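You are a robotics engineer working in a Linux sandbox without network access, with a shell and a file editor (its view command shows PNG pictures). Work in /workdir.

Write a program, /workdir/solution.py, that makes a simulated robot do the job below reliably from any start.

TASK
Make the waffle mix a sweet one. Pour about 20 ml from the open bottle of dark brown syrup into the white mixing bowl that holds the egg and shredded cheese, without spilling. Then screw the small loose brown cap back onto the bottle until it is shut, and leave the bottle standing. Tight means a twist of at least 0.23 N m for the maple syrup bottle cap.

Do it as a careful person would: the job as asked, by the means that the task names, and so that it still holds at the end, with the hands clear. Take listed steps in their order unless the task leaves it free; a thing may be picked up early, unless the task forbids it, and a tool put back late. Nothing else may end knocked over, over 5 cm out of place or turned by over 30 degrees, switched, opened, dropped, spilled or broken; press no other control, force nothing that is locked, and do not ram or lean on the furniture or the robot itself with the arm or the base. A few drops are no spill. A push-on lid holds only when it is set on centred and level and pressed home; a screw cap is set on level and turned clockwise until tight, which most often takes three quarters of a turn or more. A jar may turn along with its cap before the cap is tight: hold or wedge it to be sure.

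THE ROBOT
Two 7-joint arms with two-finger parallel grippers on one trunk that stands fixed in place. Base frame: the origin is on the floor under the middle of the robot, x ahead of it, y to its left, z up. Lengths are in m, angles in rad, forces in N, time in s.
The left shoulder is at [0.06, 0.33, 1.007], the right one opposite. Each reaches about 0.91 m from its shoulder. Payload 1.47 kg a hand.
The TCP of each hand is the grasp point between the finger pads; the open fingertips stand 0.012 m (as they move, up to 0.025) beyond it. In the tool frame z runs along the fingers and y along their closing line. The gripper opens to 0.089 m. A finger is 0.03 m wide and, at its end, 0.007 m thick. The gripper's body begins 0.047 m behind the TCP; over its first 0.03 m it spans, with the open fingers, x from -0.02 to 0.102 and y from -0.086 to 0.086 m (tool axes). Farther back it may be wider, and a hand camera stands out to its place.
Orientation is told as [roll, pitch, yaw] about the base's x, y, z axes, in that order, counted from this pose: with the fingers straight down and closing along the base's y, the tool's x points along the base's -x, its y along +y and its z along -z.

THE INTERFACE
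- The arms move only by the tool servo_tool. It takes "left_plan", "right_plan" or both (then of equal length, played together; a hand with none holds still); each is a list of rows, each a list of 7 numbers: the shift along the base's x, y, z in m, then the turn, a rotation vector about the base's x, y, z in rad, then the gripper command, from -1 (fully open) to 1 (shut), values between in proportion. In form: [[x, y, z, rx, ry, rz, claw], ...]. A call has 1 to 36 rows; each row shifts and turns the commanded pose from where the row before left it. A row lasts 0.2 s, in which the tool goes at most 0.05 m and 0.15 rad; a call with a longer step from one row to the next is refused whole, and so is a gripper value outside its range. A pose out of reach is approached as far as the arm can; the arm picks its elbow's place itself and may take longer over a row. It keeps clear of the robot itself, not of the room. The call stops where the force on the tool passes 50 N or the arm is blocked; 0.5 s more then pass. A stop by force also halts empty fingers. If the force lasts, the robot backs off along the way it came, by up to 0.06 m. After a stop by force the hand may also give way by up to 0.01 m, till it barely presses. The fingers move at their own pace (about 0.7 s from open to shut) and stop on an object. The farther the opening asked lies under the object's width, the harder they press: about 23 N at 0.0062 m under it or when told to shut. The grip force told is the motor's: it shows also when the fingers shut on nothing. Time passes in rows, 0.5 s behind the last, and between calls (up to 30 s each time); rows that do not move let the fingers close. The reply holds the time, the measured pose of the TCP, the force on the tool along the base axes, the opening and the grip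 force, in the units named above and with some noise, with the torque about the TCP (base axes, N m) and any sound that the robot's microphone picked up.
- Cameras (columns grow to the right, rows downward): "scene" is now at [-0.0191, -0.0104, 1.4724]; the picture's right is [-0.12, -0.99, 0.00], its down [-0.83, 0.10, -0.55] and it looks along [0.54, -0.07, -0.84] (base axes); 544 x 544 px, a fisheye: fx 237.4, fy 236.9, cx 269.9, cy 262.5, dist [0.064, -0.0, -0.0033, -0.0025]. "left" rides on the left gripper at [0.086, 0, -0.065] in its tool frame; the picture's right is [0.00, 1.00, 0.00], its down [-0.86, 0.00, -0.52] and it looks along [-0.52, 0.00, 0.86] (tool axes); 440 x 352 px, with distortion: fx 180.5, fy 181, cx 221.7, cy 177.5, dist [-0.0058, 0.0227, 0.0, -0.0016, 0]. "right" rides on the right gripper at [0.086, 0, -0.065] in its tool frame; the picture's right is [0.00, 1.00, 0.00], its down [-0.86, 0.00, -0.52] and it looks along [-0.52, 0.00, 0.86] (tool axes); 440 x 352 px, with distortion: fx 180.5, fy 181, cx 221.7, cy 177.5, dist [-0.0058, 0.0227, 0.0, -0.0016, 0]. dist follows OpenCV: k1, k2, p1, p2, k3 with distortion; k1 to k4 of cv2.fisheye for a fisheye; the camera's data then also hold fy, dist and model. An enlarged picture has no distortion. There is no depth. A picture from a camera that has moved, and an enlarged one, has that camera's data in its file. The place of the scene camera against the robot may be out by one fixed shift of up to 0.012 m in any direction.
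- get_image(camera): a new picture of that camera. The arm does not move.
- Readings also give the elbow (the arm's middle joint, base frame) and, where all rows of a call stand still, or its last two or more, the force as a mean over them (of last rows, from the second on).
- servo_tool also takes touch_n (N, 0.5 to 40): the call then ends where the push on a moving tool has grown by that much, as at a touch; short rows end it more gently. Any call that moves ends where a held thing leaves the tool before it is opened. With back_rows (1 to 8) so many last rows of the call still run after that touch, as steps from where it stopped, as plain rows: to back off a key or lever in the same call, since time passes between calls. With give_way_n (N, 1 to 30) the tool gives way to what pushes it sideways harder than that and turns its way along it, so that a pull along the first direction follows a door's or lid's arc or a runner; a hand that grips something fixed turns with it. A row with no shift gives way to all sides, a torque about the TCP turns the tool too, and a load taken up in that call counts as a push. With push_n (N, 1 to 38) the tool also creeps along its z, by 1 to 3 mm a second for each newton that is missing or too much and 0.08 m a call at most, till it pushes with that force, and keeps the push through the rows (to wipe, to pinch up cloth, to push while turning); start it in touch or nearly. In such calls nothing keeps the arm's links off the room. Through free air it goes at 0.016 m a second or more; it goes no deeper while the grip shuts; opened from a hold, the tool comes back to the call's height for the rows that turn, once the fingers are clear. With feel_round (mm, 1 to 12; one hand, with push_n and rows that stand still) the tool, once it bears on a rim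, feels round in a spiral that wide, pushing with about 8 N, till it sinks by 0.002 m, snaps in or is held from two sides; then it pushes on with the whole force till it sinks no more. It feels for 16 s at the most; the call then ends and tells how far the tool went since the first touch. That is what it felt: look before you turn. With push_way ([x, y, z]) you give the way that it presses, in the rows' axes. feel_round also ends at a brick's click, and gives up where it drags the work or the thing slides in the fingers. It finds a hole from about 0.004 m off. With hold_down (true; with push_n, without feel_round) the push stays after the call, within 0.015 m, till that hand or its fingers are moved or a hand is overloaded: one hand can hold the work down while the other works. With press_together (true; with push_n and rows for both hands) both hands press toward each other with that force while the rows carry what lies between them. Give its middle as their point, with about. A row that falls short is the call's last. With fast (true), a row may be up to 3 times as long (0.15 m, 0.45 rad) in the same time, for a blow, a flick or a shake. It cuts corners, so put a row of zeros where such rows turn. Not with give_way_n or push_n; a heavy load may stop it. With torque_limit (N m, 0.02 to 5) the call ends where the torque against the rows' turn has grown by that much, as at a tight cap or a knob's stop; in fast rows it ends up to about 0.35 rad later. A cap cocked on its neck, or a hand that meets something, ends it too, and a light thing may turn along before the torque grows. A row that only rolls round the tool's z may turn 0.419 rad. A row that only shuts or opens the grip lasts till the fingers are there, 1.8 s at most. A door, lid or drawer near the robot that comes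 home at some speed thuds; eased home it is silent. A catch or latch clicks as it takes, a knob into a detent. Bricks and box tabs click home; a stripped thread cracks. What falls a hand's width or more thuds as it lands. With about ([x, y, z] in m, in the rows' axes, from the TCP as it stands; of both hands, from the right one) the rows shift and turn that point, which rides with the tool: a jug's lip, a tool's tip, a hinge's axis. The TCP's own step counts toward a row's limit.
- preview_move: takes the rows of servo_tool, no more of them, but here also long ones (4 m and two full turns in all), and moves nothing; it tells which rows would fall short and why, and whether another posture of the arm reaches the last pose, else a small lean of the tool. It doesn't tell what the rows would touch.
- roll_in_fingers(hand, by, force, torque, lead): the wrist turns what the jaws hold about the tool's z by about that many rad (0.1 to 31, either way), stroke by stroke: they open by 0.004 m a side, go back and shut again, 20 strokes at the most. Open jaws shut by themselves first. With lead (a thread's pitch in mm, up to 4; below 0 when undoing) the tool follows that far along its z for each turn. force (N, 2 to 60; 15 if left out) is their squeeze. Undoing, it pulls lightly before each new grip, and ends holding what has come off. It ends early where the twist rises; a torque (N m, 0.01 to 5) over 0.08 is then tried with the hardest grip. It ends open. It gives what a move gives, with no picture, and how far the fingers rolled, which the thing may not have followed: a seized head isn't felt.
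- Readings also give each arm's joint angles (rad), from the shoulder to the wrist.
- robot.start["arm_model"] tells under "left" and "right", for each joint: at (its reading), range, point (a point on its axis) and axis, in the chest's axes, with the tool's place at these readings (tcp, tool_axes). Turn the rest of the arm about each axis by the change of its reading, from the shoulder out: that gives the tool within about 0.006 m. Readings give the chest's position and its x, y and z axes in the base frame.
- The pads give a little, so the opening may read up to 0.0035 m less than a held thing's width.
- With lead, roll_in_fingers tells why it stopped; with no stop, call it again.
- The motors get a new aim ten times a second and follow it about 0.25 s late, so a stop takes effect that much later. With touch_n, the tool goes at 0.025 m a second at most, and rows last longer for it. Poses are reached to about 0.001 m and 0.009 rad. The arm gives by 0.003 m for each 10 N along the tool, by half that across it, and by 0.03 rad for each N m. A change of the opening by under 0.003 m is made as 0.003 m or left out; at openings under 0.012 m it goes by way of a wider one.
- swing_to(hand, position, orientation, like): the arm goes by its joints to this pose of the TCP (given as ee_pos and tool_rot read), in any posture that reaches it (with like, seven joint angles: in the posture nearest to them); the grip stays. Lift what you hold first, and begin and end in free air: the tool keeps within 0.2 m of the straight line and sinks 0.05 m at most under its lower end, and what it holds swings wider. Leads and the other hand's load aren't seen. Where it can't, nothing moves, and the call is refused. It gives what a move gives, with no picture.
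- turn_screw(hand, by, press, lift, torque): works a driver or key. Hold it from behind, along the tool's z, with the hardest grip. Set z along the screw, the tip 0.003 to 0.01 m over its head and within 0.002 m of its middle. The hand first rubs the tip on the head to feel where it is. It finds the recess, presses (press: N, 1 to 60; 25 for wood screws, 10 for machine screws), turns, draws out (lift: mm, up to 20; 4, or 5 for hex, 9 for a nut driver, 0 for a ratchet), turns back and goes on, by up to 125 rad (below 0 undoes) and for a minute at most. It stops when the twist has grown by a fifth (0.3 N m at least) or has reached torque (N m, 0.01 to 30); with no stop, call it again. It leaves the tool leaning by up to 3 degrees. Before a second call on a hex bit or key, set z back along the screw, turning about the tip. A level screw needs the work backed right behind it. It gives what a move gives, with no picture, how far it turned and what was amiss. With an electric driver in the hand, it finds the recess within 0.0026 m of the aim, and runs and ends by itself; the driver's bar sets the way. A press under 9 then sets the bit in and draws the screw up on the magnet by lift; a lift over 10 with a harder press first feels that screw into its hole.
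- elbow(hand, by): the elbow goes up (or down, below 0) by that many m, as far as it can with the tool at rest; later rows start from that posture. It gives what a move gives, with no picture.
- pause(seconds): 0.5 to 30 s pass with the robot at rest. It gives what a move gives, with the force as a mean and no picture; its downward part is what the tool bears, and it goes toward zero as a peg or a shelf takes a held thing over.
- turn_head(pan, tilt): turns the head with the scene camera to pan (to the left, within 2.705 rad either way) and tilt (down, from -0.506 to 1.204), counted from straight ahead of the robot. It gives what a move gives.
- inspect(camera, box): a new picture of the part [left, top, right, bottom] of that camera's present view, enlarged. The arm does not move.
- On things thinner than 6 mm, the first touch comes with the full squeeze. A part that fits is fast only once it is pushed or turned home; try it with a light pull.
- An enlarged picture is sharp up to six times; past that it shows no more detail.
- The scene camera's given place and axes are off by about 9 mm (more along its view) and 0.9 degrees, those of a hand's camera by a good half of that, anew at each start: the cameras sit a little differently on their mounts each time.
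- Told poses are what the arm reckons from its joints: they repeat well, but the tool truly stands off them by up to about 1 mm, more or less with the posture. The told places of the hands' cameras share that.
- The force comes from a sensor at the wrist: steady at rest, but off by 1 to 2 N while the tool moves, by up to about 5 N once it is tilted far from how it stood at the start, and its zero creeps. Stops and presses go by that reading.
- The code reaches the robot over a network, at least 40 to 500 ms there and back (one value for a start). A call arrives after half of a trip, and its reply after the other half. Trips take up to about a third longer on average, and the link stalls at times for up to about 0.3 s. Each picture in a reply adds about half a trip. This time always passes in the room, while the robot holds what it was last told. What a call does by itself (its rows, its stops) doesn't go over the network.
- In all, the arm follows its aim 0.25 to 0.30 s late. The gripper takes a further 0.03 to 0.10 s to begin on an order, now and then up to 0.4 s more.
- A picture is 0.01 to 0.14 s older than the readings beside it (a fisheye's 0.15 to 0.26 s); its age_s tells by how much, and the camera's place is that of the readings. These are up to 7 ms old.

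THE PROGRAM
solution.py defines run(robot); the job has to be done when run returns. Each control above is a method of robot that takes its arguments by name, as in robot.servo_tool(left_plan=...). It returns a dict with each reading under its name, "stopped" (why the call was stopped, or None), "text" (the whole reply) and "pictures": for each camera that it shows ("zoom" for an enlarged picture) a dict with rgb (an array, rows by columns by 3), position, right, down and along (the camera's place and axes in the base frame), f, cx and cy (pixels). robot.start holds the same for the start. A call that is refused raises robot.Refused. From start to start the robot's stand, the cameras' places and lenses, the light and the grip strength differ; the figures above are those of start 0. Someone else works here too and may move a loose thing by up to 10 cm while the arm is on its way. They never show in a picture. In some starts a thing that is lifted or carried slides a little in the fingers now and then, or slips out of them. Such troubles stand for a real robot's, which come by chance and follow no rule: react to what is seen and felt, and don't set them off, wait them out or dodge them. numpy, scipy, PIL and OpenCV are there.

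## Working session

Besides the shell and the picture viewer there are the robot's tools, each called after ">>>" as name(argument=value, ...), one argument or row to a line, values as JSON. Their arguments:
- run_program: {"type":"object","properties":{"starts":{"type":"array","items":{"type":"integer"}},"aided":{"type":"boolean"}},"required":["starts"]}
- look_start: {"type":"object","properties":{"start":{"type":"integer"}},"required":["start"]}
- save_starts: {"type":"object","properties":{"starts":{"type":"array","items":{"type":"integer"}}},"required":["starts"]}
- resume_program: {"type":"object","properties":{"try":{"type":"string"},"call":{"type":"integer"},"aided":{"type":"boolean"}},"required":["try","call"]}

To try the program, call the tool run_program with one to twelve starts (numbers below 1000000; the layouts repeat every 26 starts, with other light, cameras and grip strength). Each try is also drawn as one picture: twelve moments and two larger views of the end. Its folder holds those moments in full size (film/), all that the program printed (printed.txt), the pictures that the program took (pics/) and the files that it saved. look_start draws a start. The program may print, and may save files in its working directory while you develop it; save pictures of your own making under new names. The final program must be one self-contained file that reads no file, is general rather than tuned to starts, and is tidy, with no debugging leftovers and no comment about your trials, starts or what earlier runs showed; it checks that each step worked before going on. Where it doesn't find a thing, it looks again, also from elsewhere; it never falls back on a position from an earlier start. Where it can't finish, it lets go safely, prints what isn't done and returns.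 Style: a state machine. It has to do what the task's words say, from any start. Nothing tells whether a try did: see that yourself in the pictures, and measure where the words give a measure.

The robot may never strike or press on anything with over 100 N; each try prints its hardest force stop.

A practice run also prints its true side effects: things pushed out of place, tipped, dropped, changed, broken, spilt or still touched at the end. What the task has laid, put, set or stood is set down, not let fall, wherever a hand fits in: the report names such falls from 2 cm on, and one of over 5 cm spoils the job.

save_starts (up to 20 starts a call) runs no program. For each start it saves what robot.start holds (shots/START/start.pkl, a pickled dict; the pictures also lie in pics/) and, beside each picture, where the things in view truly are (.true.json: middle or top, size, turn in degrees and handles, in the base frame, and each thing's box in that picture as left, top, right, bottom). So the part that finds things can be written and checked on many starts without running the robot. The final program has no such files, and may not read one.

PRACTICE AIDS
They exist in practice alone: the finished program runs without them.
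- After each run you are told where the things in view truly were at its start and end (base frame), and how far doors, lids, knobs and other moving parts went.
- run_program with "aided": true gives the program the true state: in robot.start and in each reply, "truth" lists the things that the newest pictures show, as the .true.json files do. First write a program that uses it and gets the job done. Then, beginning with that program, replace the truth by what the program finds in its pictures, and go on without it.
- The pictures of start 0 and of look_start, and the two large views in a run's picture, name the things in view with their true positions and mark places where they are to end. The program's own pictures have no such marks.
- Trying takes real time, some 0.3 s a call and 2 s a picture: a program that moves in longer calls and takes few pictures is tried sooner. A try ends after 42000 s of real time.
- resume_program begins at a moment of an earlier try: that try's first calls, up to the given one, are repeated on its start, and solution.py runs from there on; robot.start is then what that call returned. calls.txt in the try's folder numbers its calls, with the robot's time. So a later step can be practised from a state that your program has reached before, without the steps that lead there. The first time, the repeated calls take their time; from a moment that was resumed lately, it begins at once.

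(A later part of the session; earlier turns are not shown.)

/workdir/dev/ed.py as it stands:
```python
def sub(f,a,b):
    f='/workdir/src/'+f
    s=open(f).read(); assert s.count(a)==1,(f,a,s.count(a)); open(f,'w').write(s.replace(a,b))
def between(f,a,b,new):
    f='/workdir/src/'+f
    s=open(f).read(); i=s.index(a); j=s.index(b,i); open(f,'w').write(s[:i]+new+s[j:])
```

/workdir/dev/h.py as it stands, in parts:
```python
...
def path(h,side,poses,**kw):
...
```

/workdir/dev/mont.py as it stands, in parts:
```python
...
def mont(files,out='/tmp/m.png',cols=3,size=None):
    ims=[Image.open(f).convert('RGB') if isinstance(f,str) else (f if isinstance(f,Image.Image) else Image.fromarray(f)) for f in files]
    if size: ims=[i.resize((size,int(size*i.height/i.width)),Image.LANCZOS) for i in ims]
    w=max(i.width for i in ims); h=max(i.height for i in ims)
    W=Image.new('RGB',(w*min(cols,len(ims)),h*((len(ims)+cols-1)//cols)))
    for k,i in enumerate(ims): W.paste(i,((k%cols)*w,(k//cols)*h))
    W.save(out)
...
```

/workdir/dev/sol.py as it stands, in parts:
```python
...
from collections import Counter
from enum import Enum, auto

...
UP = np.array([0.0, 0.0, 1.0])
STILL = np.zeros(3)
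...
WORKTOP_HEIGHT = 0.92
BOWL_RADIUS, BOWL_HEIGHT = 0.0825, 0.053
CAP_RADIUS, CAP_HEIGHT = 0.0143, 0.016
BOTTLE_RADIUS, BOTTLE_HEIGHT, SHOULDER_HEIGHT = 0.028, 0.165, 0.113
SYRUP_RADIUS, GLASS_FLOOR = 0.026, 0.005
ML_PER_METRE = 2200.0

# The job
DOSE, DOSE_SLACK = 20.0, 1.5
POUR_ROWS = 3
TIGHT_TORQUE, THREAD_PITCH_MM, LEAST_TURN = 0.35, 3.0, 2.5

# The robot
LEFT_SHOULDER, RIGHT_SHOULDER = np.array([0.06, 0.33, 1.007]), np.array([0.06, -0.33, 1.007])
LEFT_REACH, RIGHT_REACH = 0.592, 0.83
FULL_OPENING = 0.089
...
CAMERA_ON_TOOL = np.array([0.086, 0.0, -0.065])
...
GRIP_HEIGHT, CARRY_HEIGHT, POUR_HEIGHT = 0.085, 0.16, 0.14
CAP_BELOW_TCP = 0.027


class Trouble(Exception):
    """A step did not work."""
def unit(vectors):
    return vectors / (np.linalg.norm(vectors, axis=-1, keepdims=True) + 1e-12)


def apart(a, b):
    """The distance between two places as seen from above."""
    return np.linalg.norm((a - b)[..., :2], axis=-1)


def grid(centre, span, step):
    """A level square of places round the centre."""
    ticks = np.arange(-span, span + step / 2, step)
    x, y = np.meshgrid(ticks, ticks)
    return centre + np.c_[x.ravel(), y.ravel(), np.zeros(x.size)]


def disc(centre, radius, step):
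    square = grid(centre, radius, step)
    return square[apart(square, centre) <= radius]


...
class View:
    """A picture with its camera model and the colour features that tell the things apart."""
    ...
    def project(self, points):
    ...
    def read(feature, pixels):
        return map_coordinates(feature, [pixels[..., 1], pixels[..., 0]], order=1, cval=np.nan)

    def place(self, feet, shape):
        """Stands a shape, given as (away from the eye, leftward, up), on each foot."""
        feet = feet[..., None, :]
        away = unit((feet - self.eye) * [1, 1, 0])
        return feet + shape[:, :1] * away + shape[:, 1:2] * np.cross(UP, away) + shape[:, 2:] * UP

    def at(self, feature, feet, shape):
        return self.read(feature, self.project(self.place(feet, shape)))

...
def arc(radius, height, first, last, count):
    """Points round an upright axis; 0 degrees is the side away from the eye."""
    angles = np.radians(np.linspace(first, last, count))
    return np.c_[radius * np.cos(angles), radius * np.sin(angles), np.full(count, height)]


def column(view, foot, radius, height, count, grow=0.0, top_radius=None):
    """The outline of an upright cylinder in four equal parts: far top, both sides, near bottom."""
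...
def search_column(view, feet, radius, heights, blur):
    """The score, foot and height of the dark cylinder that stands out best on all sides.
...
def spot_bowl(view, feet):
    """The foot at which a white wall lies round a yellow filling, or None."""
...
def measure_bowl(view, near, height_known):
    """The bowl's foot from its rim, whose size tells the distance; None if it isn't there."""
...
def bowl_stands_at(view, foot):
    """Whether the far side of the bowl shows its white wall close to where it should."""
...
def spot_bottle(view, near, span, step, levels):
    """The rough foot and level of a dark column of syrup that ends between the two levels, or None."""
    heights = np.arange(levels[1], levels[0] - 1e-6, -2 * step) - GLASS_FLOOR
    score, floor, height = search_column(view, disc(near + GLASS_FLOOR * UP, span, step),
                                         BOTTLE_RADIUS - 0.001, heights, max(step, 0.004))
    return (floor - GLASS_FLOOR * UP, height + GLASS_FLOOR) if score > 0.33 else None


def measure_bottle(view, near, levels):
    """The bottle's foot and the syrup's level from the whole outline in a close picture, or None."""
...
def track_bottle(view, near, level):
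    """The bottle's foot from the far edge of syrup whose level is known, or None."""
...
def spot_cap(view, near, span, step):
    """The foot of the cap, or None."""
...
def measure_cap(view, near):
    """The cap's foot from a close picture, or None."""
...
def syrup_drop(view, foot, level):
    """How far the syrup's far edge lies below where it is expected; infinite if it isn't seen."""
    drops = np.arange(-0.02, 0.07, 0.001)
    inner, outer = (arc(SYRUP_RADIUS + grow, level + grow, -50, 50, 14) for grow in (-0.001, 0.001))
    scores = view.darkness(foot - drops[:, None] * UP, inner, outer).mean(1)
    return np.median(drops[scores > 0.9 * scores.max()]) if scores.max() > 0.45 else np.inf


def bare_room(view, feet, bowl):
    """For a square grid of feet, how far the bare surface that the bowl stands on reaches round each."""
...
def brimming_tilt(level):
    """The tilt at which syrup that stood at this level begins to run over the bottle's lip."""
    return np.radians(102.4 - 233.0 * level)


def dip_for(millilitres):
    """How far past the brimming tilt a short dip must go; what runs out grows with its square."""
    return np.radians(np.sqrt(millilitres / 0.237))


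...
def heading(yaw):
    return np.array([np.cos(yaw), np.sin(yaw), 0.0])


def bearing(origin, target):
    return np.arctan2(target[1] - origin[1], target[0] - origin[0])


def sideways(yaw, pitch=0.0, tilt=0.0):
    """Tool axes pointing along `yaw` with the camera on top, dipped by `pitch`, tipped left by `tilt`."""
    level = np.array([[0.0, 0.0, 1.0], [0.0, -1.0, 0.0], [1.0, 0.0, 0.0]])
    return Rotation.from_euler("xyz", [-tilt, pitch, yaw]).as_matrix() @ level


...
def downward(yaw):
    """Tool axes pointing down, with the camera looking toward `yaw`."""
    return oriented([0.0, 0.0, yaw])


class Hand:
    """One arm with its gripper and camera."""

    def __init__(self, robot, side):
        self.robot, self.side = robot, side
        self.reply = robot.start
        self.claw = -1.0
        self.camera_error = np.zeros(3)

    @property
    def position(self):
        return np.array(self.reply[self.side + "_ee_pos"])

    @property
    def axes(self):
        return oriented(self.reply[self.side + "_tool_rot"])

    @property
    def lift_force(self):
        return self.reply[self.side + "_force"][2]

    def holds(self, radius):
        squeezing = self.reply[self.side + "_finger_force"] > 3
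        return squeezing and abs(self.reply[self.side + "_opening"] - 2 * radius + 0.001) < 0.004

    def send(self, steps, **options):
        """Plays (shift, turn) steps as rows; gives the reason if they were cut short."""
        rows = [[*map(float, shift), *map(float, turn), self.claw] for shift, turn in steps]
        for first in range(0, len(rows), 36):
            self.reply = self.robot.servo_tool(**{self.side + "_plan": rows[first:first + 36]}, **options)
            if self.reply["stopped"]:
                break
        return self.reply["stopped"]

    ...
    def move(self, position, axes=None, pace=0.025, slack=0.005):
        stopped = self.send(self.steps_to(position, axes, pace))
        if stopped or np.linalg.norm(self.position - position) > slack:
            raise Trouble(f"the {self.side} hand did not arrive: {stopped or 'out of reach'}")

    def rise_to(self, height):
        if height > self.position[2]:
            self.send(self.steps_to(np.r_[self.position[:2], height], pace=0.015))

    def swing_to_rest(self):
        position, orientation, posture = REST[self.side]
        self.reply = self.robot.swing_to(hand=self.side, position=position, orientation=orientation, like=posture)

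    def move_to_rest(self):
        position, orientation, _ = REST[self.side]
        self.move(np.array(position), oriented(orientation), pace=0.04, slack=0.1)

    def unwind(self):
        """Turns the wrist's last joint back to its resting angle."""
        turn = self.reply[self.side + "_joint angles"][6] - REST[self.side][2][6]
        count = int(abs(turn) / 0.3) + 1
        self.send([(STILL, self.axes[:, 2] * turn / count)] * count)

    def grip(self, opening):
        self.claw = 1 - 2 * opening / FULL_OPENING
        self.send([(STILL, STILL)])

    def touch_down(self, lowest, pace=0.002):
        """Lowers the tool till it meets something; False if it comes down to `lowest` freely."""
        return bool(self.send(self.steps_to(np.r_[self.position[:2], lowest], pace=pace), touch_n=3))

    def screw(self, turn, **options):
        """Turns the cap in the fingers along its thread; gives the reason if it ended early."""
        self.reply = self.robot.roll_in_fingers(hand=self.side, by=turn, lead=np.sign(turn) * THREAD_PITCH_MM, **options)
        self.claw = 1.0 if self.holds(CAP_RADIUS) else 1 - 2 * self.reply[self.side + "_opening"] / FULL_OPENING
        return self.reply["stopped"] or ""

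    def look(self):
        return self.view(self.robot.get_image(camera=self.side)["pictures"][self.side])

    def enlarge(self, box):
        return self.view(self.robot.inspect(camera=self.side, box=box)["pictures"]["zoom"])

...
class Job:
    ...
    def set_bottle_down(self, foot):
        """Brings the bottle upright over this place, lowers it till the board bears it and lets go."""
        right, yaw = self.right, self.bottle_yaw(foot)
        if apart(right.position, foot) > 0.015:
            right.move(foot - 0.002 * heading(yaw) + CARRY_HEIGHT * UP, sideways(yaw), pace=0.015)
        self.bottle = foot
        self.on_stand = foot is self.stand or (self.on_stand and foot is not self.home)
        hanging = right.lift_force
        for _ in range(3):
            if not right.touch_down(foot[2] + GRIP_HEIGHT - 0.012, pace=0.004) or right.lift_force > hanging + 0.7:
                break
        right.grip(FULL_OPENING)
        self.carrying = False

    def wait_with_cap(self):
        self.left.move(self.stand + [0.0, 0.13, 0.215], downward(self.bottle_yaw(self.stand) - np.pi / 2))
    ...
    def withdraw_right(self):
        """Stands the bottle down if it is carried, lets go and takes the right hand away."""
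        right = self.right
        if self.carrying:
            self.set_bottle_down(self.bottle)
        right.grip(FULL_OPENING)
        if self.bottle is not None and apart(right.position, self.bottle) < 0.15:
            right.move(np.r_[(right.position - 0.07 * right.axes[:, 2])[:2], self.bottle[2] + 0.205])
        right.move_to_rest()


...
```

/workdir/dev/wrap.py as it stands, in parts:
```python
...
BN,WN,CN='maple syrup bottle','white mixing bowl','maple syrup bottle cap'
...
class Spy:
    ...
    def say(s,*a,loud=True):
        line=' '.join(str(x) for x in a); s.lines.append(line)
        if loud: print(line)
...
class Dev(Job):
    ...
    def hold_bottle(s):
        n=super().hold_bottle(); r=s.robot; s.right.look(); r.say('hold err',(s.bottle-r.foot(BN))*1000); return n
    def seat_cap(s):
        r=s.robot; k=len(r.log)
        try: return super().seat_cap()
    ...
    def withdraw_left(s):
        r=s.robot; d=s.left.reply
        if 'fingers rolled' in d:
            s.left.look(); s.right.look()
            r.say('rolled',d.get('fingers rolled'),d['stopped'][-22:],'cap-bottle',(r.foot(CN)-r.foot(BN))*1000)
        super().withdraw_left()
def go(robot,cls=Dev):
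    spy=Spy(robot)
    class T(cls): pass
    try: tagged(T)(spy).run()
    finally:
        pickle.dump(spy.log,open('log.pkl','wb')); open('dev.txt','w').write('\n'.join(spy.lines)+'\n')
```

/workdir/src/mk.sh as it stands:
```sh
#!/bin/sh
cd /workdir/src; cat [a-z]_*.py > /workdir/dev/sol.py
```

```bash
cd /workdir/src && cat > e_job.py <<'E'
# ---------------------------------------------------------------- the job


class State(Enum):
    CLEAR_VIEW = auto()
    SURVEY = auto()
    CALIBRATE = auto()
    GAUGE = auto()
    POUR = auto()
    FETCH_CAP = auto()
    CHOOSE_STAND = auto()
    BRING_BOTTLE = auto()
    HOLD_BOTTLE = auto()
    SEAT_CAP = auto()
    TIGHTEN = auto()
    RETURN_BOTTLE = auto()
    RECOVER = auto()
    FINISH = auto()


class Job:
    """The state machine: each state is the method of its name and gives the next state."""

    MOST_VISITS = 20

    def __init__(self, robot):
        self.robot = robot
        self.left, self.right = Hand(robot, "left"), Hand(robot, "right")
        self.head_error = None                       # shift of the head camera against the right one
        self.ground = WORKTOP_HEIGHT                 # height at which the bowl and the bottle stand
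        self.bowl = self.bottle = self.cap = None    # feet, as last seen
        self.home = self.stand = None                # where the bottle was found, and where it is capped
        self.full_level = self.level = None          # of the syrup, as first and last gauged
        self.levels = (0.03, SHOULDER_HEIGHT)        # between which the syrup stands now
        self.carrying = self.tight = self.put_back = False

    @property
    def poured(self):
        return 0.0 if self.level is None else (self.full_level - self.level) * ML_PER_METRE

    @property
    def gauged(self):
        return self.levels[0] == self.levels[1]

    def run(self):
        state, visits = State.CLEAR_VIEW, Counter()
        while state is not None:
            visits[state] += 1
            if visits[state] > self.MOST_VISITS:
                state = State.FINISH
            try:
                state = getattr(self, state.name.lower())()
            except (Trouble, self.robot.Refused) as trouble:
                print(f"{state.name}: {trouble}")
                state = State.RECOVER
        self.report()

    def open_step(self):
        """The first step that is still to be done."""
        if self.head_error is None:
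            return State.CALIBRATE
        if not self.gauged or self.poured < DOSE - DOSE_SLACK:
            return State.GAUGE
        if not self.left.holds(CAP_RADIUS):
            return State.RETURN_BOTTLE
        return State.CHOOSE_STAND if self.stand is None else State.HOLD_BOTTLE

    def report(self):
        print(f"Poured {self.poured:.1f} ml.")
        if not self.gauged or abs(self.poured - DOSE) > 2 * DOSE_SLACK:
            print(f"Not done: the bowl is not known to have got {DOSE:.0f} ml.")
        if not self.tight:
            print("Not done: the cap is not screwed on.")
        elif not self.put_back:
            print("Not done: the capped bottle is not standing in its place.")
        else:
            print("The cap is tight and the bottle stands in its place.")

    # ---- states

    def clear_view(self):
        self.left.swing_to_rest()
        self.right.swing_to_rest()
        return State.SURVEY

    def survey(self):
        """Finds the bowl and the bottle with the head camera, turning the head if need be."""
        for pan in (0.0, 0.5, -0.5):
            self.robot.turn_head(pan=pan, tilt=0.62)
            view = self.find_bowl(0.7 * heading(pan) + self.ground * UP, 0.45)
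            spotted = view and spot_bottle(view, self.bowl, 0.3, 0.005, self.levels)
            if spotted:
                self.bottle = spotted[0]
                return self.open_step()
        raise Trouble("the bowl and the bottle are not to be seen")

    def calibrate(self):
        """Learns the right camera's error from the bottle, and then the head camera's from the bowl."""
        sightings = []
        for swivel, pitch in ((0.0, 0.4), (0.0, 0.0), (0.8, 0.0)):
            self.sight_bottle(swivel, pitch)
            sightings.append((self.bottle, self.right.axes))
        self.bottle = self.right.calibrate(sightings)
        self.ground = self.bottle[2]
        bowl = (self.find_bowl(self.bowl, 0.13)
                and measure_bowl(self.right.look(), at_height(self.bowl, self.ground), height_known=True))
        if bowl is None:
            raise Trouble("the bowl is not to be seen")
        self.head_error, self.bowl, self.home = bowl - self.bowl, bowl, self.bottle
        return State.GAUGE

    def gauge(self):
        """Reads the syrup's level in the standing bottle, and so how much has been poured."""
        self.level = self.sight_bottle()
        self.levels, self.ground = (self.level, self.level), self.bottle[2]
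        self.full_level = self.full_level or self.level
        return State.POUR if self.poured < DOSE - DOSE_SLACK else State.FETCH_CAP

    def pour(self):
        """Dips the bottle over the bowl for a little less than is missing, and stands it down again."""
        right, yaw, margin = self.right, self.bottle_yaw(self.bottle), np.radians(5)
        self.lift_bottle()
        if self.find_bowl(self.bowl, 0.13) is None:
            raise Trouble("the bowl is not to be seen")
        beside_bowl = self.bowl + POUR_HEIGHT * UP - 0.095 * heading(yaw + np.pi / 2)
        right.move(beside_bowl, sideways(yaw, tilt=brimming_tilt(self.level) - margin), pace=0.015)
        if not right.holds(BOTTLE_RADIUS):
            raise Trouble("the bottle has shifted in the fingers")
        if not bowl_stands_at(right.look(), self.bowl):
            self.carry_bottle_over(self.bottle)
            return State.POUR
        turn = -heading(yaw) * (margin + dip_for(DOSE - DOSE_SLACK / 3 - self.poured)) / 3
        self.levels = (self.level - 0.016, self.level)
        right.send([(STILL, turn)] * 3 + [(STILL, STILL)] * 3 + [(STILL, -turn)] * 3)
        right.move(beside_bowl + 0.01 * UP, sideways(yaw, tilt=DRIP_TILT))
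        self.robot.pause(seconds=3)
        self.set_bottle_down(self.home)
        return State.GAUGE

    def fetch_cap(self):
        """Takes the cap from above, centred on the tool's axis."""
        left = self.left
        self.find_cap()
        yaw = np.clip(bearing(self.cap, self.bowl), -2.3, -0.8)
        left.grip(CAP_OPENING)
        self.sight_cap(yaw, 0.115)
        sightings = []
        for swivel in (0.9 if yaw < -1.2 else -0.9, 0.0):
            self.sight_cap(yaw + swivel, 0.085)
            sightings.append((self.cap, left.axes))
        self.cap = left.calibrate(sightings)
        left.move(self.cap + 0.05 * UP, downward(yaw))
        if not left.touch_down(self.cap[2] - 0.005):
            raise Trouble("there is no surface beside the cap")
        left.move(at_height(self.cap, left.position[2] + 0.0045), downward(yaw))
        seen = spot_cap(left.look(), self.cap, 0.01, 0.001)
        if seen is None or apart(seen, self.cap) > 0.004:
            raise Trouble("the cap is not midway between the fingers")
        left.grip(0.0)
        left.move(left.position + 0.06 * UP, pace=0.015, slack=0.02)
        self.check_cap()
        self.stand = None
        return State.CHOOSE_STAND

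    def choose_stand(self):
        """Looks for a bare place on the board where both hands can work on the bottle."""
        lookout = self.lookout()
        self.left.move(lookout, downward(-np.pi / 2), slack=0.05)
        self.find_bowl(self.bowl, 0.13)
        feet = grid(at_height(lookout, self.ground), 0.2, 0.002)
        room = bare_room(self.left.look(), feet, self.bowl)
        usable = ((apart(feet, LEFT_SHOULDER) < LEFT_REACH) & (apart(feet, RIGHT_SHOULDER) < RIGHT_REACH)
                  & (apart(feet, self.bowl) > BOWL_RADIUS + 0.065) & (room > BOTTLE_RADIUS))
        if not usable.any():
            raise Trouble("there is no room to stand the bottle within reach of both hands")
        merit = np.minimum(room, 0.055) - 0.05 * apart(feet, LEFT_SHOULDER)
        self.stand = feet[np.argmax(np.where(usable, merit, -1))]
        self.wait_with_cap()
        self.check_cap()
        return State.HOLD_BOTTLE

    def hold_bottle(self):
        """Takes a fresh grip on the bottle once it stands there, so that it is upright and can't turn."""
        self.sight_bottle()
        if apart(self.bottle, self.stand) > 0.012:
            return State.BRING_BOTTLE
        self.grip_bottle()
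        return State.SEAT_CAP

    def bring_bottle(self):
        self.lift_bottle()
        self.set_bottle_down(self.stand)
        return State.HOLD_BOTTLE

    def seat_cap(self):
        """Feels the height of the mouth beside its middle, then lets the cap down over the neck."""
        left, axes = self.left, self.left.axes
        on_mouth = self.bottle + (BOTTLE_HEIGHT + CAP_BELOW_TCP) * UP
        left.move(on_mouth - 0.007 * axes[:, 1] + 0.016 * UP, axes)
        self.check_cap()
        if not left.touch_down(on_mouth[2] - 0.02):
            raise Trouble("the cap does not meet the bottle's mouth")
        on_mouth[2] = left.position[2]
        for nudge in ([0, 0, 0], [0, 0.004, 0], [0, -0.004, 0], [0.004, 0, 0], [-0.004, 0, 0]):
            left.rise_to(on_mouth[2] + 0.004)
            left.move(on_mouth + axes @ nudge + 0.004 * UP, axes)
            left.touch_down(on_mouth[2] - 0.016)
            if left.position[2] > on_mouth[2] - 0.006:
                left.send([(STILL, STILL)] * 5, push_n=8, feel_round=6)
            self.check_cap()
            if left.position[2] < on_mouth[2] - 0.006:
                return State.TIGHTEN
        raise Trouble("the cap does not go over the neck")

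    def tighten(self):
        """Screws the cap down till a fresh grip can't turn it on; takes it off again if it jams or spins."""
        left, turned, stuck = self.left, 0.0, False
        for _ in range(4):
            twisted = "torque asked" in left.screw(10.0, torque=TIGHT_TORQUE)
            turned += left.reply["fingers rolled"]
            stuck = twisted and left.reply["fingers rolled"] < 0.7
            if stuck:
                break
            left.rise_to(self.bottle[2] + SHUT_CAP_HEIGHT + CAP_BELOW_TCP)
        if not stuck or turned < LEAST_TURN:
            left.screw(-turned - np.pi)
            raise Trouble("the cap did not run down its thread")
        self.tight = True
        self.withdraw_left()
        return State.RETURN_BOTTLE

    def return_bottle(self):
        """Stands the bottle back where it was found, and looks whether it is there."""
        if not self.right.holds(BOTTLE_RADIUS):
            self.sight_bottle()
            if apart(self.bottle, self.clear_of_bowl(self.home)) < 0.025:
                self.put_back = self.tight
                return State.FINISH if self.tight else State.FETCH_CAP
        self.find_bowl(self.bowl, 0.13)
        self.lift_bottle()
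        self.set_bottle_down(self.home)
        return State.RETURN_BOTTLE

    def recover(self):
        """Stands the bottle down if it is held and clears the view for a fresh look."""
        self.withdraw_left()
        self.withdraw_right()
        return State.SURVEY

    def finish(self):
        """Leaves nothing held and takes the hands away."""
        for step in (self.withdraw_right, self.put_cap_down, self.withdraw_left):
            with suppress(Trouble, self.robot.Refused):
                step()

    # ---- looking

    def find_bowl(self, near, span):
        """Updates the bowl's place from the head camera; gives an enlarged view round it, or None."""
        calibrated = self.head_error is not None
        shift = self.head_error if calibrated else STILL
        view = View(self.robot.get_image(camera="scene")["pictures"]["scene"], shift)
        spotted = spot_bowl(view, disc(near, span, 0.008))
        if spotted is None:
            return None
        box = view.box(view.place(spotted, arc(0.3, BOWL_HEIGHT, 0, 330, 12)), 1.0)
        view = View(self.robot.inspect(camera="scene", box=box)["pictures"]["zoom"], shift)
        foot = measure_bowl(view, spotted, height_known=calibrated)
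        if foot is None:
            return None
        self.bowl = foot
        return view

    def find_cap(self):
        """Finds the cap with the head camera, or else from above with the left one."""
        view = self.find_bowl(self.bowl, 0.13)
        self.cap = view and spot_cap(view, self.bowl, 0.3, 0.003)
        if self.cap is None:
            self.left.move(self.lookout(), downward(-np.pi / 2), slack=0.05)
            self.cap = spot_cap(self.left.look(), at_height(self.left.position, self.ground), 0.25, 0.003)
        if self.cap is None:
            raise Trouble("the cap is not to be seen")

    def lookout(self):
        """A place from which the left camera overlooks the bowl's left."""
        beside_bowl = self.bowl + [0.0, 0.18, 0.0]
        return at_height(LEFT_SHOULDER + (LEFT_REACH - 0.02) * heading(bearing(LEFT_SHOULDER, beside_bowl)),
                         self.ground + 0.19)

    def look_at_bottle(self, back, height, swivel, pitch, span):
        """Updates the bottle's foot with the right camera at this place; gives the level, or None."""
        right, yaw = self.right, self.bottle_yaw(self.bottle) + swivel
        axes = sideways(yaw, pitch)
        right.move(self.bottle - back * heading(yaw) + height * UP - axes @ CAMERA_ON_TOOL, axes, slack=0.02)
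        view = right.look()
        spotted = spot_bottle(view, self.bottle, span, 0.005, self.levels)
        if spotted is None:
            raise Trouble("the bottle is not where it was")
        foot, level = spotted
        bounds = np.vstack([arc(BOTTLE_RADIUS, rise, 0, 315, 8) for rise in (0.0, SHOULDER_HEIGHT)])
        view = right.enlarge(view.box(view.place(foot, bounds), 1.2))
        if self.gauged:
            foot = track_bottle(view, foot, level)
        else:
            guesses = (foot + farther * (foot - view.eye) for farther in (0.0, -0.12, 0.12))
            fits = (measure_bottle(view, guess, self.levels) for guess in guesses)
            foot, level = next(filter(None, fits), (None, None))
        if foot is None:
            return None
        self.bottle = foot
        return level

    def sight_bottle(self, swivel=0.0, pitch=0.0):
        """Measures the bottle's foot from close by and gives the syrup's level.

        A hand that comes from afar first looks from where its fingers are still above the bottle.
        """
        if apart(self.right.position, self.bottle) > 0.15:
            if not any(self.look_at_bottle(0.22, 0.305, aside, 0.2, 0.09) for aside in (0.0, 0.4, -0.25)):
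                raise Trouble("the bottle can't be made out")
        for aside in (0.0, 0.0, 0.3, -0.2):
            expected = self.bottle
            level = self.look_at_bottle(0.125, 0.221, swivel + aside, pitch, 0.035)
            if level and np.linalg.norm(self.bottle - expected) < 0.01:
                return level
        raise Trouble("the bottle can't be measured")

    def sight_cap(self, yaw, height):
        """Measures the cap's foot from above."""
        for aside in (0.0, 0.0, -0.3):
            self.left.move(self.cap + height * UP, downward(yaw + aside), slack=0.05)
            view = self.left.look()
            foot = spot_cap(view, self.cap, 0.04, 0.002)
            if foot is None:
                break
            bounds = view.place(foot, arc(CAP_RADIUS, CAP_HEIGHT / 2, 0, 315, 8))
            measured = measure_cap(self.left.enlarge(view.box(bounds, 2.4)), foot)
            expected, self.cap = self.cap, foot if measured is None else measured
            if measured is not None and apart(self.cap, expected) < 0.015:
                return
        raise Trouble("the cap is not where it was")

    # ---- handling

    def bottle_yaw(self, foot):
        """The way in which the right hand comes at a bottle there, with its wrist clear of the bowl."""
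        for yaw in bearing(RIGHT_SHOULDER, foot) + np.arange(-0.3, 0.7, 0.05):
            wrist = foot - np.linspace(0.06, 0.3, 13)[:, None] * heading(yaw)
            if apart(wrist, self.bowl).min() > BOWL_RADIUS + 0.055:
                break
        return yaw

    def clear_of_bowl(self, foot):
        """This place, or the nearest free one if the bowl has been put too close to it."""
        away = at_height(foot - self.bowl, 0.0)
        return foot + unit(away) * max(0.0, BOWL_RADIUS + 0.045 - np.linalg.norm(away))

    def check_bottle(self):
        """Makes sure that the bottle is between the right hand's fingers at the usual height."""
        foot = self.right.position + GRIP_DEPTH * self.right.axes[:, 2] - GRIP_HEIGHT * UP
        if abs(syrup_drop(self.right.look(), foot, self.level)) > 0.009:
            raise Trouble("the bottle is not in its place between the fingers")

    def check_cap(self):
        if not self.left.holds(CAP_RADIUS):
            raise Trouble("the cap is not in the fingers")

    def grip_bottle(self):
        right, yaw = self.right, self.bottle_yaw(self.bottle)
        right.move(self.bottle - GRIP_DEPTH * heading(yaw) + GRIP_HEIGHT * UP, sideways(yaw), pace=0.015)
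        self.check_bottle()
        right.grip(0.0)
        if not right.holds(BOTTLE_RADIUS):
            raise Trouble("the fingers did not close on the bottle")

    def lift_bottle(self):
        if not self.right.holds(BOTTLE_RADIUS):
            self.grip_bottle()
        self.carrying = True
        self.right.rise_to(self.ground + CARRY_HEIGHT)
        if not self.right.holds(BOTTLE_RADIUS):
            raise Trouble("the bottle slipped out of the fingers")
        self.check_bottle()

    def carry_bottle_over(self, foot):
        yaw = self.bottle_yaw(foot)
        self.right.move(foot - GRIP_DEPTH * heading(yaw) + CARRY_HEIGHT * UP, sideways(yaw), pace=0.015)

    def set_bottle_down(self, foot):
        """Brings the bottle upright over this place, lowers it till the board bears it and lets go."""
        right, foot = self.right, at_height(self.clear_of_bowl(foot), self.ground)
        if apart(right.position, foot) > 0.008 or right.axes[2, 0] < 0.99:
            self.carry_bottle_over(foot)
        self.bottle, hanging = foot, right.lift_force
        for _ in range(3):
            if not right.touch_down(foot[2] + GRIP_HEIGHT - 0.012, pace=0.004) or right.lift_force > hanging + 0.7:
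                break
        right.grip(FULL_OPENING)
        self.carrying = False

    def wait_with_cap(self):
        self.left.move(self.stand + [0.0, 0.13, 0.215], downward(self.bottle_yaw(self.stand) - np.pi / 2))

    def put_cap_down(self):
        """Sets a cap that is still held back in its place, or right below the hand if the bottle is there."""
        left = self.left
        if left.holds(CAP_RADIUS):
            if apart(self.cap, self.bottle) > 0.12:
                left.move(self.cap + 0.085 * UP, slack=0.02)
            if left.touch_down(self.cap[2] - 0.02):
                left.grip(CAP_OPENING)

    def withdraw_left(self):
        """Takes the left hand up and aside; a cap that it holds stays above the worktop."""
        left = self.left
        if not left.holds(CAP_RADIUS):
            left.grip(CAP_OPENING)
        left.rise_to(self.ground + BOTTLE_HEIGHT + 0.047)
        if self.cap is not None:
            left.unwind()
        if not left.holds(CAP_RADIUS):
            left.move_to_rest()
        elif self.stand is not None:
            self.wait_with_cap()

    def withdraw_right(self):
        """Stands the bottle down if it is carried, lets go and takes the right hand away."""
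        right = self.right
        if self.carrying and right.squeezes:
            self.set_bottle_down(self.bottle)
        self.carrying = False
        right.grip(FULL_OPENING)
        if self.bottle is not None and apart(right.position, self.bottle) < 0.15:
            right.move(at_height(right.position - 0.07 * right.axes[:, 2], self.ground + 0.205), slack=0.03)
        right.move_to_rest()


def run(robot):
    Job(robot).run()
E
cd ../dev && python - <<'E'
from ed import *
sub('a_head.py','from enum import','from contextlib import suppress\nfrom enum import')
between('a_head.py','# The job\n','# The robot\n','''# The job
DOSE, DOSE_SLACK = 20.0, 1.5
TIGHT_TORQUE, LEAST_TURN = 0.35, 2.5

''')
sub('a_head.py','ML_PER_METRE = 2200.0\n','ML_PER_METRE = 2200.0\nSHUT_CAP_HEIGHT, THREAD_PITCH_MM = 0.151, 3.0\n')
sub('a_head.py','CAP_BELOW_TCP = 0.027\n','GRIP_DEPTH, DRIP_TILT = 0.002, np.radians(60)\nCAP_OPENING, CAP_BELOW_TCP = 0.052, 0.027\n')
sub('a_head.py','def grid(','''def at_height(place, height):
    return np.r_[place[:2], height]


def grid(''')
between('d_hand.py','    def holds(','    def send(','''    @property
    def opening(self):
        return self.reply[self.side + "_opening"]

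    @property
    def squeezes(self):
        return self.reply[self.side + "_finger_force"] > 3

    def holds(self, radius):
        return self.squeezes and abs(self.opening - 2 * radius + 0.001) < 0.004

''')
sub('d_hand.py','1 - 2 * self.reply[self.side + "_opening"] / FULL_OPENING','1 - 2 * self.opening / FULL_OPENING')
sub('d_hand.py','np.r_[self.position[:2], height]','at_height(self.position, height)')
sub('d_hand.py','np.r_[self.position[:2], lowest]','at_height(self.position, lowest)')
sub('e_job.py','if self.carrying and right.squeezes:','if self.carrying:')
sub('e_job.py','''        self.carrying = False
        right.grip(FULL_OPENING)
        if self.bottle''','''        right.grip(FULL_OPENING)
        if self.bottle''')
s=open('wrap.py').read()
s=s.replace("n=super().hold_bottle(); r=s.robot; s.right.look(); r.say('hold err',(s.bottle-r.foot(BN))*1000); return n","n=super().hold_bottle(); r=s.robot\n        if n is State.SEAT_CAP: r.say('hold err',(s.bottle-r.foot(BN))*1000)\n        return n")
s=s.replace("r.say('rolled',d.get('fingers rolled'),d['stopped'][-22:],","r.say('rolled',[(e['read']['fingers rolled'],e['read']['strokes'],(e['read']['stopped'] or '')[-12:]) for e in r.log if e['call']=='roll_in_fingers'],")
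open('wrap.py','w').write(s)
E
../src/mk.sh; python -m pyflakes sol.py 2>&1 | head; python -c "import sol"
```

```text
python3.13: No module named pyflakes
```

>>> run_program(
  starts=[25,29,30,31,32,33],
  aided=true,
)

```text
start 25: the program ran to its end; ended at 807 s after 695 calls; force stops 0; side effects: none; picture: runs/020_start25/film.png
truly, at the start (base frame, m): maple syrup bottle middle [0.75, -0.13, 1.016], turned -90.0 degrees; white mixing bowl middle [0.715, 0.019, 0.961], turned -90.0 degrees
truly, at the end (base frame, m): maple syrup bottle middle [0.751, -0.13, 1.016], turned -81.0 degrees; white mixing bowl middle [0.715, 0.019, 0.961], turned -90.0 degrees; steel fork middle [0.652, -0.203, 0.942], turned 74.0 degrees; steel spoon middle [0.823, -0.199, 0.942], turned 12.0 degrees; maple syrup bottle cap middle [0.68, 0.15, 0.942], turned -90.0 degrees; wooden chopping board middle [0.771, -0.066, 0.924], turned -90.0 degrees; steel frying pan middle [0.761, -0.637, 0.965], turned -78.0 degrees
truly, parts that move: fourth counter drawer slides from 0 (shut) to 380 (open) mm: 0 at the start, 0 to 0 on the way, 0 at the end; waffle maker lid turns from 0 (shut) to 114 (open) degrees: 114 at the start, 114 to 114 on the way, 114 at the end; waffle maker switch slides from 0 (shut) to 12 (open) mm: 0 at the start, 0 to 0 on the way, 0 at the end; third counter drawer slides from 0 (shut) to 380 (open) mm: 0 at the start, 0 to 0 on the way, 0 at the end
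cal R [-4.3 -2.2  5.9] bottle err [ 0.8 -0.7 -0.9] bowl err [ 2.6 -6.3 -0.9]
gauge level 95.7 poured 0.0 [ 0.5 -0.7 -1. ]
gauge level 88.0 poured 17.0 [ 0.3 -0.8 -1.2]
gauge level 87.1 poured 18.9 [ 0.4 -0.7 -1.3]
FETCH_CAP: the cap is not midway between the fingers
FETCH_CAP: the cap is not midway between the fingers
FETCH_CAP: the cap is not midway between the fingers
FETCH_CAP: the cap is not midway between the fingers
FETCH_CAP: the cap is not midway between the fingers
FETCH_CAP: the cap is not midway between the fingers
FETCH_CAP: the cap is not midway between the fingers
FETCH_CAP: the cap is not midway between the fingers
FETCH_CAP: the cap is not midway between the fingers
FETCH_CAP: the cap is not midway between the fingers
FETCH_CAP: the cap is not midway between the fingers
FETCH_CAP: the cap is not midway between the fingers
FETCH_CAP: the cap is not midway between the fingers
FETCH_CAP: the cap is not midway between the fingers
FETCH_CAP: the cap is not midway between the fingers
FETCH_CAP: the cap is not midway between the fingers
FETCH_CAP: the cap is not midway between the fingers
FETCH_CAP: the cap is not midway between the fingers
FETCH_CAP: the cap is not midway between the fingers
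FETCH_CAP: the cap is not midway between the fingers
Poured 18.9 ml.
Not done: the cap is not screwed on.

start 29: the program ran to its end; ended at 358 s after 344 calls; force stops 0; side effects: none; picture: runs/020_start29/film.png
truly, at the start (base frame, m): maple syrup bottle middle [0.75, -0.08, 1.016], turned -90.0 degrees; white mixing bowl middle [0.715, 0.069, 0.961], turned -90.0 degrees
truly, at the end (base frame, m): maple syrup bottle middle [0.748, -0.079, 1.016], turned -92.0 degrees; white mixing bowl middle [0.715, 0.069, 0.961], turned -90.0 degrees; steel fork middle [0.652, -0.153, 0.942], turned 74.0 degrees; maple syrup bottle cap middle [0.68, 0.2, 0.942], turned -90.0 degrees; steel frying pan middle [0.761, -0.587, 0.965], turned -78.0 degrees; steel spoon middle [0.823, -0.149, 0.942], turned 12.0 degrees
truly, parts that move: fourth counter drawer slides from 0 (shut) to 380 (open) mm: 0 at the start, 0 to 0 on the way, 0 at the end; waffle maker lid turns from 0 (shut) to 114 (open) degrees: 114 at the start, 114 to 114 on the way, 114 at the end; waffle maker switch slides from 0 (shut) to 12 (open) mm: 0 at the start, 0 to 0 on the way, 0 at the end
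cal R [ 2.2 -3.5 -4.3] bottle err [-1.6  0.6 -1.9] bowl err [-0.6 -0.6 -1.9]
gauge level 79.3 poured 0.0 [-1.5  0.8 -2.1]
POUR: the bottle slipped out of the fingers
GAUGE: the bottle can't be made out
GAUGE: the bottle can't be made out
GAUGE: the bottle can't be made out
GAUGE: the bottle can't be made out
GAUGE: the bottle can't be made out
GAUGE: the bottle can't be made out
GAUGE: the bottle can't be made out
GAUGE: the bottle can't be made out
GAUGE: the bottle can't be made out
GAUGE: the bottle can't be made out
GAUGE: the bottle can't be made out
GAUGE: the bottle can't be made out
GAUGE: the bottle can't be made out
GAUGE: the bottle can't be made out
GAUGE: the bottle can't be made out
GAUGE: the bottle can't be made out
GAUGE: the bottle can't be made out
GAUGE: the bottle can't be made out
GAUGE: the bottle can't be made out
Poured 0.0 ml.
Not done: the bowl is not known to have got 20 ml.
Not done: the cap is not screwed on.

start 30: the program ran to its end; ended at 779 s after 677 calls; force stops 0; side effects: none; picture: runs/020_start30/film.png
truly, at the start (base frame, m): maple syrup bottle middle [0.7, -0.13, 1.016], turned -90.0 degrees; white mixing bowl middle [0.665, 0.019, 0.961], turned -90.0 degrees; maple syrup bottle cap middle [0.63, 0.15, 0.942], turned -90.0 degrees; steel fork middle [0.602, -0.203, 0.942], turned 74.0 degrees
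truly, at the end (base frame, m): maple syrup bottle middle [0.7, -0.131, 1.016], turned -91.0 degrees; white mixing bowl middle [0.665, 0.019, 0.961], turned -90.0 degrees; steel fork middle [0.602, -0.203, 0.942], turned 74.0 degrees; steel spoon middle [0.773, -0.199, 0.942], turned 12.0 degrees; maple syrup bottle cap middle [0.63, 0.15, 0.942], turned -90.0 degrees; wooden chopping board middle [0.721, -0.066, 0.924], turned -90.0 degrees; steel frying pan middle [0.711, -0.637, 0.965], turned -78.0 degrees
truly, parts that move: fourth counter drawer slides from 0 (shut) to 380 (open) mm: 0 at the start, 0 to 0 on the way, 0 at the end; waffle maker lid turns from 0 (shut) to 114 (open) degrees: 114 at the start, 114 to 114 on the way, 114 at the end; waffle maker switch slides from 0 (shut) to 12 (open) mm: 0 at the start, 0 to 0 on the way, 0 at the end; third counter drawer slides from 0 (shut) to 380 (open) mm: 0 at the start, 0 to 0 on the way, 0 at the end
cal R [-0.8  2.1  0.8] bottle err [-1.2 -0.4  1.1] bowl err [ 0.5 -0.9  1.1]
gauge level 91.3 poured 0.0 [-1.2 -0.4  1.4]
gauge level 82.6 poured 19.1 [-0.8  0.   1.2]
FETCH_CAP: the cap is not midway between the fingers
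FETCH_CAP: the cap is not midway between the fingers
FETCH_CAP: the cap is not midway between the fingers
FETCH_CAP: the cap is not midway between the fingers
FETCH_CAP: the cap is not midway between the fingers
FETCH_CAP: the cap is not midway between the fingers
FETCH_CAP: the cap is not midway between the fingers
FETCH_CAP: the cap is not midway between the fingers
FETCH_CAP: the cap is not midway between the fingers
FETCH_CAP: the cap is not midway between the fingers
FETCH_CAP: the cap is not midway between the fingers
FETCH_CAP: the cap is not midway between the fingers
FETCH_CAP: the cap is not midway between the fingers
FETCH_CAP: the cap is not midway between the fingers
FETCH_CAP: the cap is not midway between the fingers
FETCH_CAP: the cap is not midway between the fingers
FETCH_CAP: the cap is not midway between the fingers
FETCH_CAP: the cap is not midway between the fingers
FETCH_CAP: the cap is not midway between the fingers
FETCH_CAP: the cap is not midway between the fingers
Poured 19.1 ml.
Not done: the cap is not screwed on.

start 31: the program ran to its end; ended at 829 s after 677 calls; force stops 0; side effects: none; picture: runs/020_start31/film.png
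truly, at the start (base frame, m): maple syrup bottle middle [0.75, -0.13, 1.016], turned -90.0 degrees; white mixing bowl middle [0.715, 0.019, 0.961], turned -90.0 degrees
truly, at the end (base frame, m): maple syrup bottle middle [0.752, -0.129, 1.016], turned -90.0 degrees; white mixing bowl middle [0.715, 0.019, 0.961], turned -90.0 degrees; steel fork middle [0.652, -0.203, 0.942], turned 74.0 degrees; steel spoon middle [0.823, -0.199, 0.942], turned 12.0 degrees; maple syrup bottle cap middle [0.68, 0.15, 0.942], turned -90.0 degrees; wooden chopping board middle [0.771, -0.066, 0.924], turned -90.0 degrees; steel frying pan middle [0.761, -0.637, 0.965], turned -78.0 degrees
truly, parts that move: fourth counter drawer slides from 0 (shut) to 380 (open) mm: 0 at the start, 0 to 0 on the way, 0 at the end; waffle maker lid turns from 0 (shut) to 114 (open) degrees: 114 at the start, 114 to 114 on the way, 114 at the end; waffle maker switch slides from 0 (shut) to 12 (open) mm: 0 at the start, 0 to 0 on the way, 0 at the end; third counter drawer slides from 0 (shut) to 380 (open) mm: 0 at the start, 0 to 0 on the way, 0 at the end
cal R [-2.9 -1.2  6.6] bottle err [-0.1  1.  -1.5] bowl err [ 0.5  2.2 -1.5]
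gauge level 91.5 poured 0.0 [ 0.1  1.1 -1. ]
gauge level 82.9 poured 18.8 [-0.4  0.8 -1. ]
FETCH_CAP: the cap is not midway between the fingers
FETCH_CAP: the cap is not midway between the fingers
FETCH_CAP: the cap is not midway between the fingers
FETCH_CAP: the cap is not midway between the fingers
FETCH_CAP: the cap is not midway between the fingers
FETCH_CAP: the cap is not midway between the fingers
FETCH_CAP: the cap is not midway between the fingers
FETCH_CAP: the cap is not midway between the fingers
FETCH_CAP: the cap is not midway between the fingers
FETCH_CAP: the cap is not midway between the fingers
FETCH_CAP: the cap is not midway between the fingers
FETCH_CAP: the cap is not midway between the fingers
FETCH_CAP: the cap is not midway between the fingers
FETCH_CAP: the cap is not midway between the fingers
FETCH_CAP: the cap is not midway between the fingers
FETCH_CAP: the cap is not midway between the fingers
FETCH_CAP: the cap is not midway between the fingers
FETCH_CAP: the cap is not midway between the fingers
FETCH_CAP: the cap is not midway between the fingers
FETCH_CAP: the cap is not midway between the fingers
Poured 18.8 ml.
Not done: the cap is not screwed on.

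start 32: the program ran to its end; ended at 914 s after 677 calls; force stops 0; side effects: none; picture: runs/020_start32/film.png
truly, at the start (base frame, m): maple syrup bottle middle [0.75, -0.08, 1.016], turned -90.0 degrees; white mixing bowl middle [0.715, 0.069, 0.961], turned -90.0 degrees; steel fork middle [0.652, -0.153, 0.942], turned 74.0 degrees; maple syrup bottle cap middle [0.68, 0.2, 0.942], turned -90.0 degrees
truly, at the end (base frame, m): maple syrup bottle middle [0.752, -0.08, 1.016], turned -90.0 degrees; white mixing bowl middle [0.715, 0.069, 0.961], turned -90.0 degrees; steel fork middle [0.652, -0.153, 0.942], turned 74.0 degrees; maple syrup bottle cap middle [0.68, 0.2, 0.942], turned -90.0 degrees; steel frying pan middle [0.761, -0.587, 0.965], turned -78.0 degrees; steel spoon middle [0.823, -0.149, 0.942], turned 12.0 degrees
truly, parts that move: fourth counter drawer slides from 0 (shut) to 380 (open) mm: 0 at the start, 0 to 0 on the way, 0 at the end; waffle maker lid turns from 0 (shut) to 114 (open) degrees: 114 at the start, 114 to 114 on the way, 114 at the end; waffle maker switch slides from 0 (shut) to 12 (open) mm: 0 at the start, 0 to 0 on the way, 0 at the end; third counter drawer slides from 0 (shut) to 380 (open) mm: 0 at the start, 0 to 0 on the way, 0 at the end
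cal R [10.   0.2 -7.8] bottle err [1.4 0.2 0.7] bowl err [1.6 1.4 0.7]
gauge level 77.5 poured 0.0 [1.4 0.1 0. ]
gauge level 68.3 poured 20.3 [ 1.3  0.2 -0.2]
FETCH_CAP: the cap is not midway between the fingers
FETCH_CAP: the cap is not midway between the fingers
FETCH_CAP: the cap is not midway between the fingers
FETCH_CAP: the cap is not midway between the fingers
FETCH_CAP: the cap is not midway between the fingers
FETCH_CAP: the cap is not midway between the fingers
FETCH_CAP: the cap is not midway between the fingers
FETCH_CAP: the cap is not midway between the fingers
FETCH_CAP: the cap is not midway between the fingers
FETCH_CAP: the cap is not midway between the fingers
FETCH_CAP: the cap is not midway between the fingers
FETCH_CAP: the cap is not midway between the fingers
FETCH_CAP: the cap is not midway between the fingers
FETCH_CAP: the cap is not midway between the fingers
FETCH_CAP: the cap is not midway between the fingers
FETCH_CAP: the cap is not midway between the fingers
FETCH_CAP: the cap is not midway between the fingers
FETCH_CAP: the cap is not midway between the fingers
FETCH_CAP: the cap is not midway between the fingers
FETCH_CAP: the cap is not midway between the fingers
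Poured 20.3 ml.
Not done: the cap is not screwed on.

start 33: the program ran to its end; ended at 786 s after 695 calls; force stops 0; side effects: none; picture: runs/020_start33/film.png
truly, at the start (base frame, m): maple syrup bottle middle [0.7, -0.13, 1.016], turned -90.0 degrees; white mixing bowl middle [0.665, 0.019, 0.961], turned -90.0 degrees; maple syrup bottle cap middle [0.63, 0.15, 0.942], turned -90.0 degrees
truly, at the end (base frame, m): maple syrup bottle middle [0.7, -0.129, 1.016], turned -87.0 degrees; white mixing bowl middle [0.665, 0.019, 0.961], turned -90.0 degrees; steel fork middle [0.602, -0.203, 0.942], turned 74.0 degrees; steel spoon middle [0.773, -0.199, 0.942], turned 12.0 degrees; maple syrup bottle cap middle [0.63, 0.15, 0.942], turned -90.0 degrees; wooden chopping board middle [0.721, -0.066, 0.924], turned -90.0 degrees; steel frying pan middle [0.711, -0.637, 0.965], turned -78.0 degrees
truly, parts that move: fourth counter drawer slides from 0 (shut) to 380 (open) mm: 0 at the start, 0 to 0 on the way, 0 at the end; waffle maker lid turns from 0 (shut) to 114 (open) degrees: 114 at the start, 114 to 114 on the way, 114 at the end; waffle maker switch slides from 0 (shut) to 12 (open) mm: 0 at the start, 0 to 0 on the way, 0 at the end; third counter drawer slides from 0 (shut) to 380 (open) mm: 0 at the start, 0 to 0 on the way, 0 at the end
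cal R [-0.3  7.5 -5.5] bottle err [-1.8 -0.1 -2.4] bowl err [-0.5 -0.2 -2.4]
gauge level 93.9 poured 0.0 [-2.1 -0.1 -2.8]
gauge level 85.8 poured 17.7 [-2.1  0.1 -3.3]
gauge level 85.1 poured 19.3 [-2.1  0.9 -2.8]
FETCH_CAP: the cap is not midway between the fingers
FETCH_CAP: the cap is not midway between the fingers
FETCH_CAP: the cap is not midway between the fingers
FETCH_CAP: the cap is not midway between the fingers
FETCH_CAP: the cap is not midway between the fingers
FETCH_CAP: the cap is not midway between the fingers
FETCH_CAP: the cap is not midway between the fingers
FETCH_CAP: the cap is not midway between the fingers
FETCH_CAP: the cap is not midway between the fingers
FETCH_CAP: the cap is not midway between the fingers
FETCH_CAP: the cap is not midway between the fingers
FETCH_CAP: the cap is not midway between the fingers
FETCH_CAP: the cap is not midway between the fingers
FETCH_CAP: the cap is not midway between the fingers
FETCH_CAP: the cap is not midway between the fingers
FETCH_CAP: the cap is not midway between the fingers
FETCH_CAP: the cap is not midway between the fingers
FETCH_CAP: the cap is not midway between the fingers
FETCH_CAP: the cap is not midway between the fingers
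FETCH_CAP: the cap is not midway between the fingers
Poured 19.3 ml.
Not done: the cap is not screwed on.
```

```bash
cd /workdir/dev && cat > /tmp/a.py <<'E'
import sys,re; sys.path.insert(0,'/workdir/dev')
from sol import *; from lg import *; from mont import *
np.set_printoptions(precision=1,suppress=True,linewidth=200)
ims=[]
for k in ('020_start25','020_start30','020_start32','020_start33'):
    log=one(k)
    i=[i for i,e in enumerate(log) if e['tag']=='recover'][0]; e=log[i-1]
    v=View(e['pic']); T=foot(e,CN); im=e['pic']['rgb'].copy()
    for g,c in ((-0.0025,(0,255,0)),(0.0025,(255,0,255))):
        for p in v.project(v.place(T,column(v,T,CAP_RADIUS,CAP_HEIGHT,6,g))): im[int(round(p[1])),int(round(p[0]))]=c
    ims.append(cv2.resize(im[130:306,110:330],(440,352),interpolation=cv2.INTER_NEAREST))
    feet=disc(T,0.01,0.001)
    print(k,search_column(v,feet,CAP_RADIUS,[CAP_HEIGHT],0.0025)[0],v.at(v.red,T,arc(0.006,CAP_HEIGHT,0,300,6)).mean())
    del log
log=one('020_start29')
i=[i for i,e in enumerate(log) if e['tag']=='recover'][0]
ims+=[lab(e) for e in log[i:] if 'pic' in e and e['kw']['camera']=='right'][:4]
mont(ims,cols=4,size=440)
E
python /tmp/a.py
```

```text
020_start25 0.09014236 0.0824371
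020_start30 0.36815542 0.33489475
020_start32 0.09143386 0.102529295
020_start33 0.14164191 0.116647966
```

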